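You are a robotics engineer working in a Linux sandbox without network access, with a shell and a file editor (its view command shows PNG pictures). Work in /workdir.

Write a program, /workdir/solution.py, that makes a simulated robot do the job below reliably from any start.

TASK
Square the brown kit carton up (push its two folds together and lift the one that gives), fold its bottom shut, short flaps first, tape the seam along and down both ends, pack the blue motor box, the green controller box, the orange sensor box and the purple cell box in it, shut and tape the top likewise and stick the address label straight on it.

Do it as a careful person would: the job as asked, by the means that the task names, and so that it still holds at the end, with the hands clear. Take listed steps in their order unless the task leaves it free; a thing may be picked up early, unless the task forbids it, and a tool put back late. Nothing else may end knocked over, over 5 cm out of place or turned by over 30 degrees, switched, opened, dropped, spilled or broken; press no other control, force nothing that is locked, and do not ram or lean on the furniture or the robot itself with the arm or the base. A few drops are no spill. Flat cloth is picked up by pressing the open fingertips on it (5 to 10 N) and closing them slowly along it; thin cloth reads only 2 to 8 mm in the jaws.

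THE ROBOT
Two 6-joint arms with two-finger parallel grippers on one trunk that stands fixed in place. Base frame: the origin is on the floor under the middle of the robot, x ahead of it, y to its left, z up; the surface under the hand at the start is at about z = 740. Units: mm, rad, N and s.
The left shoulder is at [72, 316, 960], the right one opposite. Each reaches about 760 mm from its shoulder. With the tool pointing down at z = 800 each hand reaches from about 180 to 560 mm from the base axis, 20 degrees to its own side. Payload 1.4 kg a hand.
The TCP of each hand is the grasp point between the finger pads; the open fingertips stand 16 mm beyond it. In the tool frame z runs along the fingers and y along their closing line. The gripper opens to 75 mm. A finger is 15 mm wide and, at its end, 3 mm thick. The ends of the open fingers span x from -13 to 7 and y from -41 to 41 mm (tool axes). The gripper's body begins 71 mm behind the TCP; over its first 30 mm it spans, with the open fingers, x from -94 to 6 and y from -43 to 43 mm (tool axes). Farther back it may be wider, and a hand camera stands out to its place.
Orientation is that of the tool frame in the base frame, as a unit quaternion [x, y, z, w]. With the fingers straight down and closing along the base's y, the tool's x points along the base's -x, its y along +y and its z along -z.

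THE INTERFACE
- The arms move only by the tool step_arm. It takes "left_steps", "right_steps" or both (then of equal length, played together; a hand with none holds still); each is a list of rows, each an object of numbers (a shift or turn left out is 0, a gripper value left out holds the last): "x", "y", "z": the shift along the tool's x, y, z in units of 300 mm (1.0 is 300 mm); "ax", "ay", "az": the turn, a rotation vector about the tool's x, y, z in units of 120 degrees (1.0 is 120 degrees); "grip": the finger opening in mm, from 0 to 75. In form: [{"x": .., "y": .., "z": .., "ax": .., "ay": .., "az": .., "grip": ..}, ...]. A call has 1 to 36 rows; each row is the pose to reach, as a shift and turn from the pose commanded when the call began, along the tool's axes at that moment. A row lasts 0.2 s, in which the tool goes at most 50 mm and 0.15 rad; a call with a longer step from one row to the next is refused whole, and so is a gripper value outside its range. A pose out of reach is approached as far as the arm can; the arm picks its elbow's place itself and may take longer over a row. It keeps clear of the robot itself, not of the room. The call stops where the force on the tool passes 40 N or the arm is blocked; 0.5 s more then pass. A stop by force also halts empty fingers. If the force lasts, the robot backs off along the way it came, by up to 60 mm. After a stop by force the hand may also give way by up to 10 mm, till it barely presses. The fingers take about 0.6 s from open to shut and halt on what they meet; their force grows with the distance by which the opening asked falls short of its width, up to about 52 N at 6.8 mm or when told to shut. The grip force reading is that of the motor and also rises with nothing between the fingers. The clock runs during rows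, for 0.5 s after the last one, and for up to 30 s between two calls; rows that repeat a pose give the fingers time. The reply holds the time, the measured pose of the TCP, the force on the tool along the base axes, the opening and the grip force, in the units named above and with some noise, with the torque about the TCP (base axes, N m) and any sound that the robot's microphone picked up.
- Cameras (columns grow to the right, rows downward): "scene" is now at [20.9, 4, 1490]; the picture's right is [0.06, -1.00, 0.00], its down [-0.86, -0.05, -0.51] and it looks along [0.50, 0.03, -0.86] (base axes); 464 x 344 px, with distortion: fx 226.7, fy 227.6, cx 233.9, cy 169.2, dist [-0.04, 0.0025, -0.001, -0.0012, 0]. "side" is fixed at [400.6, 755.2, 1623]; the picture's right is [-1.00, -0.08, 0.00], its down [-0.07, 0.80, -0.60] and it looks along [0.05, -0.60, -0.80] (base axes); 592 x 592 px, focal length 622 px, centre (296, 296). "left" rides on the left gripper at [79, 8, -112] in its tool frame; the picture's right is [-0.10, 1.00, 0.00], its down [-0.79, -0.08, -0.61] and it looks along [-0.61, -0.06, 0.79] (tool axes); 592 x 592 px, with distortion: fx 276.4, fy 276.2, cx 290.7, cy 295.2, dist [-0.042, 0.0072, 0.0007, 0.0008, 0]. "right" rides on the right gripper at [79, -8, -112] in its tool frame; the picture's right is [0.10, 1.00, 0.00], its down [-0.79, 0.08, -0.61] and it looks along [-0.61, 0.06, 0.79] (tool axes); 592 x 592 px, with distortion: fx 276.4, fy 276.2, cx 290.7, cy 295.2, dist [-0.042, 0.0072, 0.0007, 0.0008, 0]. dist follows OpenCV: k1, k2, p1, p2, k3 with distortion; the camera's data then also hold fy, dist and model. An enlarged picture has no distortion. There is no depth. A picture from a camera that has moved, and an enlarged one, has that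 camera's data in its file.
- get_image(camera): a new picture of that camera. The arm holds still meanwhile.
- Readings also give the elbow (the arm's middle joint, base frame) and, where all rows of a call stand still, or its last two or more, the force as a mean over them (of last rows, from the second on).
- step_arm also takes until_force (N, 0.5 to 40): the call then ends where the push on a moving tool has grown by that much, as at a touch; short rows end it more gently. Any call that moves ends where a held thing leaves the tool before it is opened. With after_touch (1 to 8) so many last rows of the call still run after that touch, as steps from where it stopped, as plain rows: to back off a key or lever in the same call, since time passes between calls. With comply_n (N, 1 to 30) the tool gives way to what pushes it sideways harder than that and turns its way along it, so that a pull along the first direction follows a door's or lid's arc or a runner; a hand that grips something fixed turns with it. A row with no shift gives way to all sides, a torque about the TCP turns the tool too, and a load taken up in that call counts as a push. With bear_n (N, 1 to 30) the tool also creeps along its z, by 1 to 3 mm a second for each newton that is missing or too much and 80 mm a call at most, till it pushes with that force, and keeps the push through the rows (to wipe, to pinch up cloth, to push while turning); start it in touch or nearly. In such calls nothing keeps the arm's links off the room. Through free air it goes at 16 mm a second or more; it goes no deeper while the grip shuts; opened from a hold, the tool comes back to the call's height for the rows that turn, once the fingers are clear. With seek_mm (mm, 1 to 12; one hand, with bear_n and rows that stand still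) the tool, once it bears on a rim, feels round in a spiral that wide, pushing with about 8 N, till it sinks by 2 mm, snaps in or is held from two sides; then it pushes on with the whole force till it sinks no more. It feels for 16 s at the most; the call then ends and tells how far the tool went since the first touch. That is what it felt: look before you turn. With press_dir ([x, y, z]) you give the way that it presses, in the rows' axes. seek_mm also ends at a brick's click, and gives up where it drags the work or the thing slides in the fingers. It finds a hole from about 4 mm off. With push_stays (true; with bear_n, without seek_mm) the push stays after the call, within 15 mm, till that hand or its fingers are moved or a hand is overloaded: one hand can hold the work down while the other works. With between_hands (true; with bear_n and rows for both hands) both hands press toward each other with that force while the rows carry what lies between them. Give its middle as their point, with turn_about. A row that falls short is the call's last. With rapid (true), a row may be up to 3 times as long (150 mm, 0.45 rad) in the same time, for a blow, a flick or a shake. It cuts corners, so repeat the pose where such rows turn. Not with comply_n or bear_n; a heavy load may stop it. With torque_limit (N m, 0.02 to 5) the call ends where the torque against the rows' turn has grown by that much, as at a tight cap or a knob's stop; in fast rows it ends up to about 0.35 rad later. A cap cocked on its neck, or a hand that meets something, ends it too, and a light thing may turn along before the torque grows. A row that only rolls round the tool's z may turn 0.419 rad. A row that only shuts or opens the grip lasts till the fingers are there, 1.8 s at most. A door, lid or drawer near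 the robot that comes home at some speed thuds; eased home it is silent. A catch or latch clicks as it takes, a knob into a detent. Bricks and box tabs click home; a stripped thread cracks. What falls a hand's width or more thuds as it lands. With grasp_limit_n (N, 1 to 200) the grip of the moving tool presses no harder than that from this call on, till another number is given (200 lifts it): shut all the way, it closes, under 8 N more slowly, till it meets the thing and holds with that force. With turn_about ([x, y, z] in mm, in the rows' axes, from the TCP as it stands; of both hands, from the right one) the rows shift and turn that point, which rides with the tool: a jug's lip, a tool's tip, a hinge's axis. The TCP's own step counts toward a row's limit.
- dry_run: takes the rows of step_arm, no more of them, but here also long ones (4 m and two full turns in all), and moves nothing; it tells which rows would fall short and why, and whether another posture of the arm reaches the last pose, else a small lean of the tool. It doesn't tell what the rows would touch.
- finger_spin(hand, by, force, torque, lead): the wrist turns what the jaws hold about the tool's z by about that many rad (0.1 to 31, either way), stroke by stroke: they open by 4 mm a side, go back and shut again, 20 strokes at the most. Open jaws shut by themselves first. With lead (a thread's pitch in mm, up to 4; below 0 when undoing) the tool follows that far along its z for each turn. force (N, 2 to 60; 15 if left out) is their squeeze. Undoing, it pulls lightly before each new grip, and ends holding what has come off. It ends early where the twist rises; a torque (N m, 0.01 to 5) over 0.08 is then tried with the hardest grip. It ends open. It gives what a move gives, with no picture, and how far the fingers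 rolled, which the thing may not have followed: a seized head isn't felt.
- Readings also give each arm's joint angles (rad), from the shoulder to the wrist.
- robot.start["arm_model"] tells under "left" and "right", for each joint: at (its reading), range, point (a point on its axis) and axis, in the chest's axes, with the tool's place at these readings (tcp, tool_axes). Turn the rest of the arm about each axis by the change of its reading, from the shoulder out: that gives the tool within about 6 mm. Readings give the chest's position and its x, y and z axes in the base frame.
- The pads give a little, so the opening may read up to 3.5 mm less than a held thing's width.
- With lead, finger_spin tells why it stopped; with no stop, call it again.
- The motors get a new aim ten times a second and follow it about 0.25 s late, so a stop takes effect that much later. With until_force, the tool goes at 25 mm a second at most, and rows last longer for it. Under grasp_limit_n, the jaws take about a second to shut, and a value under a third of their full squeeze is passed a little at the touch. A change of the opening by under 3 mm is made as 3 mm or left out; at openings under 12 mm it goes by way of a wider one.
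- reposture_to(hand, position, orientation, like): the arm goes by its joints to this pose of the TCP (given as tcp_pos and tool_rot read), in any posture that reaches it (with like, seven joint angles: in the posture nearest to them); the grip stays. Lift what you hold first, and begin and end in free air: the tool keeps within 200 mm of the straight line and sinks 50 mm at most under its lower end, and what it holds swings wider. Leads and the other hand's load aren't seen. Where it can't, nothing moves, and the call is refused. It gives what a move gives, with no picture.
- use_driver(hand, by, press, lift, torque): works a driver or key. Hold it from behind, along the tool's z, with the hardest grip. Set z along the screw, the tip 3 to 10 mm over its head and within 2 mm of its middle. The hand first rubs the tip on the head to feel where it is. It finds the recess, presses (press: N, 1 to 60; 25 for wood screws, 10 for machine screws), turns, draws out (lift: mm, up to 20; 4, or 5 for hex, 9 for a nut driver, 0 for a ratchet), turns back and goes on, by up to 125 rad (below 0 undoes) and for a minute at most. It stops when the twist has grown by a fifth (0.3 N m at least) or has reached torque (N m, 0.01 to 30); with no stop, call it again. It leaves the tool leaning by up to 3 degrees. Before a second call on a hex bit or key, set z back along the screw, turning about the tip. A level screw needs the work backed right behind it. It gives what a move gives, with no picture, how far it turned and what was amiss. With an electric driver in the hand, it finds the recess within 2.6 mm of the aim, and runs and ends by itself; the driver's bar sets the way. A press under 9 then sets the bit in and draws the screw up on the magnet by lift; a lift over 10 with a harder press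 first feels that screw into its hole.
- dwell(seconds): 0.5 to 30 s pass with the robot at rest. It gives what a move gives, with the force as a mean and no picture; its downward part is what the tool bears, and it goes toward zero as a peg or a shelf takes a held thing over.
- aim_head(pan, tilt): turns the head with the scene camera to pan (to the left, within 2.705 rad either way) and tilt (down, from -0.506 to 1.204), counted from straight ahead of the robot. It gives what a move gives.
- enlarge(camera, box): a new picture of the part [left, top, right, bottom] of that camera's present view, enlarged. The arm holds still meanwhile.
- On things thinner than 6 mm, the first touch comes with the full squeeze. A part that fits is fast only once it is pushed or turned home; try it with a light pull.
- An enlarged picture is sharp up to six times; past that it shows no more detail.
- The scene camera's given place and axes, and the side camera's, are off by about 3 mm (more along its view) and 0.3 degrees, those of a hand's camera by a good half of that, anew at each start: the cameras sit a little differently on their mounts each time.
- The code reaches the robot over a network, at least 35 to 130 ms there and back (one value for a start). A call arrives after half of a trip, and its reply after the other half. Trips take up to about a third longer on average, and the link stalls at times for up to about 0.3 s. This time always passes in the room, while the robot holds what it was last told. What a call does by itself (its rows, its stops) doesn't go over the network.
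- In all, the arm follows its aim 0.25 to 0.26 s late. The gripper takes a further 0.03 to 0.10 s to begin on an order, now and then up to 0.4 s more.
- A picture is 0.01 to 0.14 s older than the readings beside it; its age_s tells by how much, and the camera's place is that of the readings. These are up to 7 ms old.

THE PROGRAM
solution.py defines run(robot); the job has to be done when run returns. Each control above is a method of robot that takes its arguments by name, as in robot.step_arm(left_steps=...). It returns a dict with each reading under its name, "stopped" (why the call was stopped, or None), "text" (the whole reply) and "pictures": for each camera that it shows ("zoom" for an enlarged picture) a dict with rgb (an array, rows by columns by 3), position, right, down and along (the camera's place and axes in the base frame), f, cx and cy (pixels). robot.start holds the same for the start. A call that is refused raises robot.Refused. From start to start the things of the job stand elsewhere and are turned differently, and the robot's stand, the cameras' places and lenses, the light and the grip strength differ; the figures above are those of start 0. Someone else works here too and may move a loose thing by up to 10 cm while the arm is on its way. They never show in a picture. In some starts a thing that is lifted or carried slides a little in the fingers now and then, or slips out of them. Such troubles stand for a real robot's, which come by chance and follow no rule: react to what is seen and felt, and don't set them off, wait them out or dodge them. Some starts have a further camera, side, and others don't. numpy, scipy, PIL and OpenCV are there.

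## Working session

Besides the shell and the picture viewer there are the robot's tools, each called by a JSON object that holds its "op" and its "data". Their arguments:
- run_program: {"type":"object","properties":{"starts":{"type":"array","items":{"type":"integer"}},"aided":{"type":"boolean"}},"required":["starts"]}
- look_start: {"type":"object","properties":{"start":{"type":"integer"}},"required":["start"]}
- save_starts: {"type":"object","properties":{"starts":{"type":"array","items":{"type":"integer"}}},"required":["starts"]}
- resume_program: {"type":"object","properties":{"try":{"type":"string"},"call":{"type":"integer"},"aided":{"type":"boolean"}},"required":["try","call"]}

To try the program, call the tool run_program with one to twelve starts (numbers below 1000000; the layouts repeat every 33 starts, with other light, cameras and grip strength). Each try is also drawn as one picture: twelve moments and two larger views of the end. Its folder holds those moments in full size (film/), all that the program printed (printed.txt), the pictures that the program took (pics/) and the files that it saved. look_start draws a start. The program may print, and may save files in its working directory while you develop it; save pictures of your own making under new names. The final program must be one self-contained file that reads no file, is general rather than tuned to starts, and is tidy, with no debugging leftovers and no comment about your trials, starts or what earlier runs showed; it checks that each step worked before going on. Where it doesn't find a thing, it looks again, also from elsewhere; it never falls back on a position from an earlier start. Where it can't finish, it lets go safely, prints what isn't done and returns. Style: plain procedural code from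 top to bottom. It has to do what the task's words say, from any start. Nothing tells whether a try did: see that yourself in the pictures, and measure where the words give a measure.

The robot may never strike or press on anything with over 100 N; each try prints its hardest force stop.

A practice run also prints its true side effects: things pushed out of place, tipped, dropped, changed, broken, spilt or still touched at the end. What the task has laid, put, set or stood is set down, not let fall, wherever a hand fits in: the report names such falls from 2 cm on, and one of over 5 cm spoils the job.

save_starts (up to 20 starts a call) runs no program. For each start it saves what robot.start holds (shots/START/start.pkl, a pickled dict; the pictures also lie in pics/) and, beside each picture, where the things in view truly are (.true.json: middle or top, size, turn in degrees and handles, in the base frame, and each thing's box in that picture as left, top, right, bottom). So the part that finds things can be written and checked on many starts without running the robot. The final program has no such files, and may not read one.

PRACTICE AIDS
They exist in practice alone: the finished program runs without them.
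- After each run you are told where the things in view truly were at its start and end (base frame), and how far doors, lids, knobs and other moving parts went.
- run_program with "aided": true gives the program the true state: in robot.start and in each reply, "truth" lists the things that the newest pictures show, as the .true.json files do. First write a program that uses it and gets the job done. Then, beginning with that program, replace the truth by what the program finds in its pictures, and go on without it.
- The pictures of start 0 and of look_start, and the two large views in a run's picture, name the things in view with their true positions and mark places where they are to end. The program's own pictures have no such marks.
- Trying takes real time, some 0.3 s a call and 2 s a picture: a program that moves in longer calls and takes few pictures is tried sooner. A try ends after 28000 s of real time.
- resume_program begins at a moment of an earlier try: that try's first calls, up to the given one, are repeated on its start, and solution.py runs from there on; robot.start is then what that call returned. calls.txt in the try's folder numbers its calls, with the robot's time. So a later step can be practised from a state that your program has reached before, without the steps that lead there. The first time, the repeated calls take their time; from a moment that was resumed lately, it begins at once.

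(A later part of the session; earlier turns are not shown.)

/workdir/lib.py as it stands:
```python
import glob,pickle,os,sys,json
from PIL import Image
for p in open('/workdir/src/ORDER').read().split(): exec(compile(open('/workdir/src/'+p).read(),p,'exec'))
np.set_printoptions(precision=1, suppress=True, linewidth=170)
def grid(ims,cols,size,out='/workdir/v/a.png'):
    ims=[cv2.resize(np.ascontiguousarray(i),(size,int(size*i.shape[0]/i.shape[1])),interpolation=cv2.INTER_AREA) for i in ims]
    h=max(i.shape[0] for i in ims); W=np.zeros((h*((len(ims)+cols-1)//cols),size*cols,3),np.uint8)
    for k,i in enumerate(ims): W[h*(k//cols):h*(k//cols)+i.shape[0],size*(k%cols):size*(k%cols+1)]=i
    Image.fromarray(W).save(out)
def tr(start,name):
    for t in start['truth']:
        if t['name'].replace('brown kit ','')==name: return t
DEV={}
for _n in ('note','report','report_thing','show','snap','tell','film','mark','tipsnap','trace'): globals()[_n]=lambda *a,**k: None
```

```bash
cd /workdir && echo 'def force(hand): return np.array(S["reply"][hand + "_wrist_force"], float)' >> lib.py && time python3 dry_all.py 3 20 2>&1 | grep -v "beyond\|lags\|slide\|bring" | tail -30; python3 final.py; cp final_solution.py solution.py; cat src/square.py src/turn.py
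```

```text
   high 0.0
   pick purple 0 0 0 0 6.0
   high 0.0
   trim {'left': np.float64(2.0), 'right': np.float64(2.0000000000000027)}
   gun to [ 541.6 -349.6   -5. ]
   pinch (15, 25) 25.0
   tips upright [430.   0. -22.  90.] [420.  20.  32.  90.] {'left': (np.float64(25.0), (0, 0, -40)), 'right': (np.float64(25.0), (0, 0, -40))}
   done
   sim 506 s, calls 269, real 33
== layout 20
   gun to [ 370.1 -459.6   48. ]
   tips lying [343.5 -83.5 -66.    2. ] [445. -65. -90.   2.] {'left': (np.float64(22.24501668224623), (0, 0, 0)), 'right': (np.float64(25.0), (0, 0, -40))}
   turn lying [445.  10. -90.  90.] [420.   0. -90.  90.] 36.0
   trim {'left': np.float64(2.0), 'right': np.float64(2.0000000000000027)}
   turn bottom up [430.   0. -22.  90.] [420.  -25.   -3.2  90. ] 35.0
   turn on end [420.  -25.   -3.2  90. ] [420.   0.   0.  90.] 36.0
   pick blue 0 0 0 0 10.2
   high 0.0
   pick green 0 0 0 0 6.0
   high 0.0
   pick orange 180 0 0 0 6.2
   high 0.0
   pick purple 0 0 0 0 6.0
   high 0.0
   trim {'left': np.float64(2.0), 'right': np.float64(2.0000000000000027)}
   gun to [ 536.4 -398.9   -5.2]
   pinch (15, 25) 25.0
   tips upright [430.   0. -22.  90.] [420.  20.  32.  90.] {'left': (np.float64(25.0), (0, 0, -40)), 'right': (np.float64(25.0), (0, 0, -40))}
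   done
   sim 538 s, calls 279, real 21
undefined set()
unused {None, 'run', '_'}
twice set() lines 2272 widest 171


# ---------------------------------------------------------------- sliding the carton with the fingertips

EDGE = vec(6, 0, 16)
OTHER = {"left": "right", "right": "left"}


def leaning(u, inward, ahead=0.0):
    """Fingers down, leaning along u and closing along it, with the camera toward the robot."""
    return rot(u, ahead) @ tool_axes(math.tan(math.radians(inward)) * u - Z, np.cross(u, Z))


def from_side(hand, u, lean, ahead):
    """Fingers pointing down, inward from the hand's own side and a little ahead, with the camera outward."""
    inward = SIDE[hand] * u
    return rot(u, ahead) @ tool_axes(math.sin(math.radians(lean)) * inward - math.cos(math.radians(lean)) * Z, -inward)


def foot_of(x):
    """The spot under the middle of the lying carton's lowest wall, and the way along that wall."""
    u = heading(x[2])[0]
    return vec(x[0], x[1], TABLE) - SHORT / 2 * math.cos(math.radians(x[3])) * u, u


def tip_on_carton(hand, stance, x, ahead, lean, across):
    """A fingertip's pose on top of the flat carton, or else on a wall at the hand's own side, and the way that it presses."""
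    o, u = foot_of(x)
    s, w = SIDE[hand], np.cross(Z, u)
    if stance == "lying" and x[3] < 45:
        return tip_pose(o + (10 + across) * w + (20 - 90 * s) * u + (10 - 2 * s) * Z, leaning(u, s * (10 + lean), ahead)), -Z
    if stance == "lying":
        return tip_pose(o - s * (HALF[0] + 2) * u + 16 * Z, leaning(u, s * (35 + lean / 2), ahead)), s * u
    spot = vec(x[0], x[1], TABLE + (95 if stance == "bottom up" else 80)) + s * (HALF[1] + 2) * w
    return tip_pose(spot, from_side(hand, heading(0.4 * x[2] - 90 + 12 * s)[0], 48 + lean / 2, ahead)), -s * w


def slide_with_tips(goal):
    """Slides and turns the carton on the table with a fingertip of each hand on it."""
    stance, x = S["carton"]

    def on(hand, how, t, gap=0.0, up=0.0, push=0.0, pull=0.0):
        (T, into), (after, _) = (tip_on_carton(hand, stance, x + k * (goal - x), *how) for k in (t, t + 0.1))
        way = after[:3, 3] - T[:3, 3]
        return pressing(hand, shifted(T, up * Z - gap * into), push * into + pull * way / (np.linalg.norm(way) + 1))

    def ease(hand, how):
        keys = [on(hand, how, t, *off) for t in (0, 1) for off in ((15, 0), (22, 50))] + [on(hand, how, 0.5)]
        return ease_of({hand: keys}, 0, ("carton", "table"), {hand: [on(hand, how, t, 0, 0, 6, 3) for t in (0, 1)]})

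    holds = [(ahead, lean, across) for lean in (0, 15, 28) for ahead in (0, 15, 30, -12) for across in (-40, 0, 32)]
    chosen = {h: easiest(holds, lambda how: ease(h, how), 8) for h in HANDS}
    print('tips',stance,x,goal,chosen)
    if min(score for score, _ in chosen.values()) < -20:
        raise Trouble("the carton is out of the hands' reach")

    def both(*step):
        return {h: on(h, chosen[h][1], *step) for h in HANDS}

    travel(both(0, 22, 50), grips={h: 0 for h in HANDS})
    if not carton_stayed(12):
        return
    pull = 3 if x[3] < 45 else 1.5 if ("front", TOP) in S["flaps"] else 0.5
    together([both(0, 15), both(0, -2), both(0, 0, 0, 6)], speed=100)
    goals = {h: at(where(h), TIP) + at(both(1)[h], TIP) - at(both(0)[h], TIP) for h in HANDS}
    together([both(t, 0, 0, 6, pull) for t in (0.05, 0.25, 0.5, 0.75, 1)], speed=100); show('slid'); film('slid')
    for _ in range(3):
        lags = {h: np.clip((goals[h] - at(where(h), TIP)) * (1, 1, 0), -12, 12) for h in HANDS}; print('lags',lags)
        if np.abs(list(lags.values())).max() > 4:
            move({h: shifted(S["aim"][h], lags[h]) for h in HANDS}, speed=100)
    now = {h: where(h) for h in HANDS}
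    move({h: [T, shifted(T, both(1, 15)[h][:3, 3] - both(1)[h][:3, 3])] for h, T in now.items()}, speed=120)
    back_off()
    carton_is(stance, goal)
    find_carton()


def slide_till(ease, places, least=8):
    """Slides the carton with the fingertips to the first of some places where a step is easy, if it isn't where it stands."""
    stance, x = S["carton"][0], carton_toward(places[0][2])

    def easy(x):
        return min(carton_room(stance, x), ease(x))

    if easy(x) > least:
        return
    best, goal = easiest([vec(*place, x[3]) for place in places], easy, least + 8)
    print('slide till',x,goal,best)
    for _ in range(6):
        if easy(S["carton"][1]) > min(least - 3, best - 6):
            return
        slide_with_tips(vec(*goal[:3], S["carton"][1][3]))
    if easy(S["carton"][1]) < -30:
        raise Trouble("I can't slide the carton to where I can work on it")


# ---------------------------------------------------------------- squaring the carton up

FORK = 26.0


def swinging(x):
    """The hand that has to swing the walls toward the square, and the angle at which its wall stands."""
    return ("left", 180 - x[3]) if x[3] > 90 else ("right", x[3] * (x[3] > 4))


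def fold_poses(x, height=8.0):
    """The pose of the hand that stops the carton at its foot, that of the swinging hand at an angle of its wall, and the way to its side.
    Shut fingers push on a flat carton's fold; a fold that has risen is taken between the open fingertips."""
    (o, u), (hand, start) = foot_of(x), swinging(x)
    out = -SIDE[hand] * u

    def arc(angle, hinge=o + (LONG / 2 + 2) * out + (7.5 if start else height) * Z):
        fold = hinge + SHORT * (math.cos(math.radians(angle)) * out + math.sin(math.radians(angle)) * Z)
        astride = FORK * ((0.41 + 0.57 / math.tan(math.radians(np.clip(angle, 55, 110)))) * out + 0.29 * Z)
        return tip_pose(fold - (astride if start else min(5, angle / 2.4) * Z), leaning(u, 35 * SIDE[hand]))

    return tip_pose(o - 118 * out, leaning(u, -35 * SIDE[hand])), arc, out


def squaring_ease(x):
    hand, start = swinging(x)
    stop, arc, out = fold_poses(x)
    first = shifted(arc(start), (28 if start else 8) * out)
    keys = {OTHER[hand]: [shifted(stop, 90 * Z), stop, shifted(stop, 120 * Z - 100 * out)], hand: [shifted(first, 60 * Z), first, arc(98), arc(140)]}
    pressed = {OTHER[hand]: [pressing(OTHER[hand], stop, 16 * out - 23 * Z)],
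               hand: [pressing(hand, arc(start), (-10 if start else -32) * out), pressing(hand, arc(140), -2 * out - 12 * Z)]}
    return ease_of(keys, 0, ("carton", "table"), pressed)


def swing_walls(height):
    """Pushes the two folds together, lifts the one that gives and takes it over past the square, so that the carton stays up.
    Tells how that went."""
    x = S["carton"][1]
    hand, start = swinging(x)
    other = OTHER[hand]
    stop, arc, out = fold_poses(x, height)
    first = shifted(arc(start), (14 if start else 6) * out)
    travel({other: shifted(stop, 90 * Z), hand: shifted(first, 60 * Z)}, grips={other: 0, hand: FORK * (start > 0)})
    if not carton_stayed(4):
        return "moved"
    if move({other: [shifted(stop, 15 * Z), shifted(stop, -5 * Z)], hand: [shifted(first, 15 * Z), first]}, speed=90):
        back_off()
        find_carton()
        return "blocked"
    settle({hand: first}, 0.8)
    lag = (S["aim"][hand][:3, 3] - first[:3, 3]) * Z
    stop = tip_pose(at(where(other), TIP), stop[:3, :3])
    move({other: pressing(other, stop, -20 * Z), hand: pressing(hand, shifted(arc(start), lag - 8 * out), (-1 if start else -3) * out)}, speed=70)
    hinge = at(where(hand), TIP) - at(arc(start, 0 * Z), TIP)
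    show('touch'); print('start',start,'hinge',(hinge-foot_of(x)[0])@out,hinge[2],'stop',(at(stop,TIP)-foot_of(x)[0])@out,at(stop,TIP)[2])

    def both(angle, push):
        T = arc(angle, hinge)
        return {other: pressing(other, stop, push / 2 * out - (12 + push / 3) * Z), hand: pressing(hand, T, push * unit(at(stop, TIP) - at(T, TIP)))}

    def span():
        return np.linalg.norm(at(where(hand), TIP) - at(where(other), TIP))

    flat = span()
    from_flat = [[(0, 30), (4.5, 32)], [(8, 31), (13, 28), (20, 22), (25, 17)], [(45, 10)], [(45, 22)], [(70, 7), (92, 5)]]
    risen = [[(angle, 10 - angle / 18) for angle in np.linspace(start, 92, 6)]]
    for steps in risen if start else from_flat:
        if steps == [(45, 22)] and span() < flat - 12:
            continue
        stopped = together([both(*step) for step in steps], speed=90)
        show(f'arc{steps[-1:]} {span()-flat:.1f}',[hand])
        slipped = steps == from_flat[0] and span() < flat - 40
        stiff = steps == [(45, 22)] and span() > flat - 12
        if stiff and not stopped:
            together([both(*step) for step in ((25, 8), (13, 8), (0, 4))], speed=90)
        if stopped or slipped or stiff:
            back_off()
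            find_carton()
            return "slipped" if slipped else "stiff"
    hinge = at(where(hand), TIP) - at(arc(91, 0 * Z), TIP)
    move({other: pressing(other, stop, 3 * out - 10 * Z), hand: [pressing(hand, arc(98, hinge), -a * out - b * Z) for a, b in ((4.5, 4), (3, 14))]}, speed=70)
    if at(where(hand), TIP)[2] < TABLE + SHORT - 20:
        back_off()
        carton_is("lying", [*foot_of(x)[0][:2], x[2], 90])
        find_carton()
        return "fallen"
    stop = where(other)
    move({other: [stop, shifted(stop, 30 * Z - 20 * out), shifted(stop, 120 * Z - 100 * out)]}, speed=150)
    move({hand: [pressing(hand, arc(angle, hinge), -2 * out - 12 * Z) for angle in (110, 121, 133)]}, speed=70); show('over',[hand]); film('over')
    call("dwell", seconds=6)
    move({hand: [arc(133, hinge)] + [shifted(arc(angle, hinge), 6 * Z) for angle in (120, 105, 90)]}, speed=80)
    back_off([hand])
    carton_is("lying", [*foot_of(x)[0][:2], x[2], 90])
    find_carton()
    return "swung"


def square_up():
    height, least = 8.5, 8
    for _ in range(9):
        x = S["carton"][1]
        middle = foot_of(x * (0, 0, 0, 1) + (0, 0, -90, 0))[0][1]
        places = [(a, b - middle, yaw) for a in (445, 425, 465, 405, 485) for b in range(-40, 121, 10) for yaw in (-90, -84, -78, -100, -70)]
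        slide_till(squaring_ease, sorted(places, key=lambda p: abs(p[0] - 445) + abs(p[1] + middle - 10) + 3 * abs(p[2] + 90)), least)
        outcome = swing_walls(height)
        angle = S["carton"][1][3]
        if abs(angle - 90) < 4.5:
            return
        height += {"slipped": -2.5, "stiff": 2.0}.get(outcome, 0)
        least += 12 * (outcome == "blocked")
    if abs(angle - 90) > 10:
        raise Trouble("the carton doesn't stay square")


# ---------------------------------------------------------------- turning the carton over

HEEL = vec(-10, 0, 16)


def squeeze_pose(point, inward, dip):
    """Both fingertips on an end wall, their line dip off the upright; the fingers stay nearly level, as they slide otherwise."""
    slant = max(math.radians(64), math.acos(min(1.0, 0.22 / math.sin(math.radians(np.clip(dip, 5, 90))))))
    ahead = np.cross(Z, inward) * -np.sign(inward[1])
    d = math.cos(math.radians(dip)) * ahead - math.sin(math.radians(dip)) * Z
    return tip_pose(point, tool_axes(math.cos(slant) * d + math.sin(slant) * inward, -inward), HEEL)


def bearing(p):
    """The way from between the shoulders to a place, in degrees; both arms reach alike across it."""
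    return math.degrees(math.atan2(p[1], p[0] - 60))


TURNS = {"lying": ("bottom up", -90, 90), "bottom up": ("on end", 0, -90), "on end": ("upright", 0, -90)}
SQUEEZE = 14.0


def plan_turn(stance, x, goal, facing, spot):
    """A quarter turn between the hands, which take the carton at a spot so far ahead of and above its middle, turn it to face
    a way, tip it over and set it down at goal. Gives how easy that is, the hands' poses along it, and the carton's numbers after it."""
    then, yaw, angle = TURNS[stance]
    skew = (x[2] - yaw - facing + 90) % 180 - 90
    level = pose(carton_pose(stance, x)[:3, 3], rot(Z, facing + skew))
    corners = np.vstack([at(inv(level) @ T, CORNERS * half) for T, half in tube(stance, x).values()])
    half, after = HALF[int(yaw == 0)], vec(*goal, facing + yaw, 90)

    def hold(hand, dip, t, straight=1.0, gap=0.0, push=0.0, up=0.0):
        R = rot(Z, facing + skew * (1 - straight)) @ rot(Y, angle * t)
        middle = vec(*(x[:2] + (t + straight) / 2 * (goal - x[:2])), TABLE + up - (corners @ R[2]).min())
        middle -= np.sign(angle) * t * up * heading(facing)[0]
        own = np.interp(straight, (0, 1), (np.clip(facing + skew, *sorted((bearing(x) / 2 - 4, bearing(x) / 2 + 4))), facing))
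        inward, front = -SIDE[hand] * R[:, 1], -SIDE[hand] * rot(Z, own) @ Y
        shear = spot[1] / math.tan(math.radians(x[3])) if push == 0 and t == 0 and stance == "lying" else 0
        point = middle + R @ vec(spot[0], -shear, spot[1]) - (half + gap + 20 * np.linalg.norm(inward - front)) * inward
        return pressing(hand, squeeze_pose(point, front, dip), push * inward + 0.03 * up * Z, HEEL)

    def dip_at(hand, t):
        for dip in range(120, 83, -6) if (angle < 0) == (t == 0) else range(15, 52, 6):
            if all(reach_margin(hand, [hold(hand, dip, t, *how)]) > least
                   for least, *how in ((0.04, t, 35, 0, 15), (0.04, 1, 0, 0, 25), (-0.025, 1, 0, SQUEEZE, -6 * t), (-0.025, 1, 0, SQUEEZE, 25))):
                return dip

    ends = {h: (dip_at(h, 0), dip_at(h, 1)) for h in HANDS}
    if None in ends["left"] + ends["right"]:
        return -1000, None, None
    sweep = np.sign(angle) * min(80, *(abs(b - a) for a, b in ends.values()))

    def both(t, straight=1.0, **how):
        return {h: hold(h, (sum(ends[h]) - sweep) / 2 + sweep * t, t, straight, **how) for h in HANDS}

    keys = [both(0, 0, gap=20), both(0), both(1), both(1, gap=20)]
    free = min(12, carton_room(then, after) - 5, *(room(h, [k[h] for k in keys], 40, ["carton"]) for h in HANDS))
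    return free + min(0.3 * abs(sweep), 2 * (abs(sweep) - 64)), both, after


def turning(both):
    """The hands' poses for a quarter turn, in its parts: beside the carton, taking it up, tipping it, setting it down, letting go."""
    return ([both(0, 0, gap=35, up=15), both(0, 0, gap=18)],
            [both(0, 0), both(0, 0, push=0.6 * SQUEEZE), both(0, 0.5, push=0.6 * SQUEEZE), both(0, push=SQUEEZE), both(0, push=SQUEEZE, up=25)],
            [both(t, push=SQUEEZE, up=25) for t in np.linspace(0, 1, 7)[1:]],
            [both(1, push=SQUEEZE * 0.7, up=-6)],
            [both(1), both(1, gap=35, up=15)])


def best_turn(stance, x):
    spots = {"lying": [(-32, 10), (-32, 30)], "bottom up": [(30, 33)], "on end": [(31, 28), (31, 10)]}[stance]
    plans = []
    for dx, dy, share, spot in itertools.product((0, -20, 25, 50), (0, -25, 25), (0.3, 0.8), spots):
        goal = vec(420 + dx, dy)
        score, both, after = plan_turn(stance, x, goal, share * bearing(goal), spot)
        if both:
            plans.append((score - 0.04 * math.hypot(dx, dy), both, after))
    for score, both, after in sorted(plans, key=lambda plan: -plan[0]):
        parts = turning(both)
        if min(reach_margin(h, poses) for h, poses in by_hand(sum(parts, [])).items()) > -0.04:
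            return score, parts, after
    return -1000, None, None


def quarter_turn():
    """Tips the carton over between the hands to its next stance; where that isn't easy, slides it to the middle instead."""
    stance, x = S["carton"]
    score, parts, after = best_turn(stance, x)
    print('turn',stance,x,after,score)
    yaw = TURNS[stance][1] + 180 * round((x[2] - TURNS[stance][1]) / 180)
    middle = easiest([vec(a, b, yaw, x[3]) for a in (450, 430) for b in (0, -20, 20)], lambda x: carton_room(stance, x), 25)[1]
    if parts is None or (score < 15 and np.abs(middle - x).max() > 30):
        return slide_with_tips(middle)
    beside, up, over, down, off = parts
    travel(beside[0], grips={h: 40 for h in HANDS})
    if not carton_stayed(9):
        return
    move(beside[1], speed=120)
    settle(beside[1], 2.5)
    together(up, speed=80); show('lifted'); film('li')
    together(over, speed=120); show('turned'); film('tu')
    together(down, speed=60); show('down'); film('do')
    together(off, speed=100)
    carton_is(TURNS[stance][0], after)
    find_carton([stance])


def tip_over(stance):
    for _ in range(9):
        if S["carton"][0] == stance:
            return
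        quarter_turn()
        mark(S["carton"][0].replace(' ','_'))
    raise Trouble("I can't turn the carton over")


def long_flaps_stand():
    return S["flaps"].get(("front", BOTTOM if S["carton"][0] == "bottom up" else TOP), 0) < 30


def slide(goal):
    """Pinches a standing long flap near one end and slides the carton over the table with it."""
    stance, x = S["carton"]

    def hold(side, end, lean, t):
        o, u, w = mouth(stance, x + t * (goal - x))
        return pose(o + side * (SHORT + CARD) / 2 * w + end * 60 * u + 54 * Z, rot(w, end * lean) @ tool_axes(-Z, end * u))

    def ease(choice):
        hand, *how = choice
        ways = [hold(*how, t) for t in np.linspace(0, 1, 5)]
        return min(40, ease_of({hand: ways + [shifted(T, 55 * Z) for T in ways[::4]]}, 50)) - abs(how[2] - 40) / 4

    score, (hand, *how) = easiest(itertools.product(HANDS, (-1, 1), (-1, 1), (40, 48, 20)), ease, 40)
    print('slide',x,goal,hand,how,score)
    if score < -20:
        if np.abs(goal - x).max() < 15:
            raise Trouble("the carton is out of the hands' reach")
        return slide((x + goal) / 2)
    first, last = hold(*how, 0), hold(*how, 1)
    travel({**PARK, hand: shifted(first, 55 * Z)}, grips={hand: 50})
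    if not carton_stayed(10):
        return
    move({hand: first}, speed=120)
    settle({hand: first}, 3)
    move({}, grips={hand: 0}, grasp_limit_n=25); show('pinched',[hand])
    if width(hand) > 1:
        move({hand: [hold(*how, t) for t in np.linspace(0, 1, 7)[1:]]}, speed=110, turn=0.6)
        settle({hand: last}, 3); show('slid',[hand])
        carton_is(stance, goal)
    move({}, grips={hand: 40})
    move({hand: shifted(S["aim"][hand], 55 * Z)})
    find_carton()


def bring_carton(ease, xs, yaws):
    """Slides the standing carton to the nearest place where a step is easy, if it isn't where it stands."""
    stance, x = S["carton"][0], carton_toward(yaws[0])

    def easy(x):
        free = carton_room(stance, x) - 5
        return free - 30 if free < -5 else min(free, ease(x))

    places = sorted((vec(*p, x[3]) for p in itertools.product(xs, range(-80, 121, 20), yaws)),
                    key=lambda p: np.linalg.norm((p - x)[:2]) + 3 * abs(p[0] - xs[0]) + 5 * abs(p[2] - yaws[0]))
    if min(yaws) - 3 < x[2] < max(yaws) + 3 and easy(x) > 6:
        return
    best, goal = easiest(places, easy, 11)
    print('bring',x,goal,best)
    for _ in range(8):
        x = S["carton"][1]
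        if np.abs((x - goal) * (1, 1, 2, 0)).max() < 25 and easy(x) > min(best - 5, 3):
            return
        (slide if long_flaps_stand() else slide_with_tips)(goal)
    if easy(S["carton"][1]) < -30:
        raise Trouble("I can't slide the carton to where I can work on it")
real	0m55.365s
user	0m55.476s
sys	0m0.075s
```

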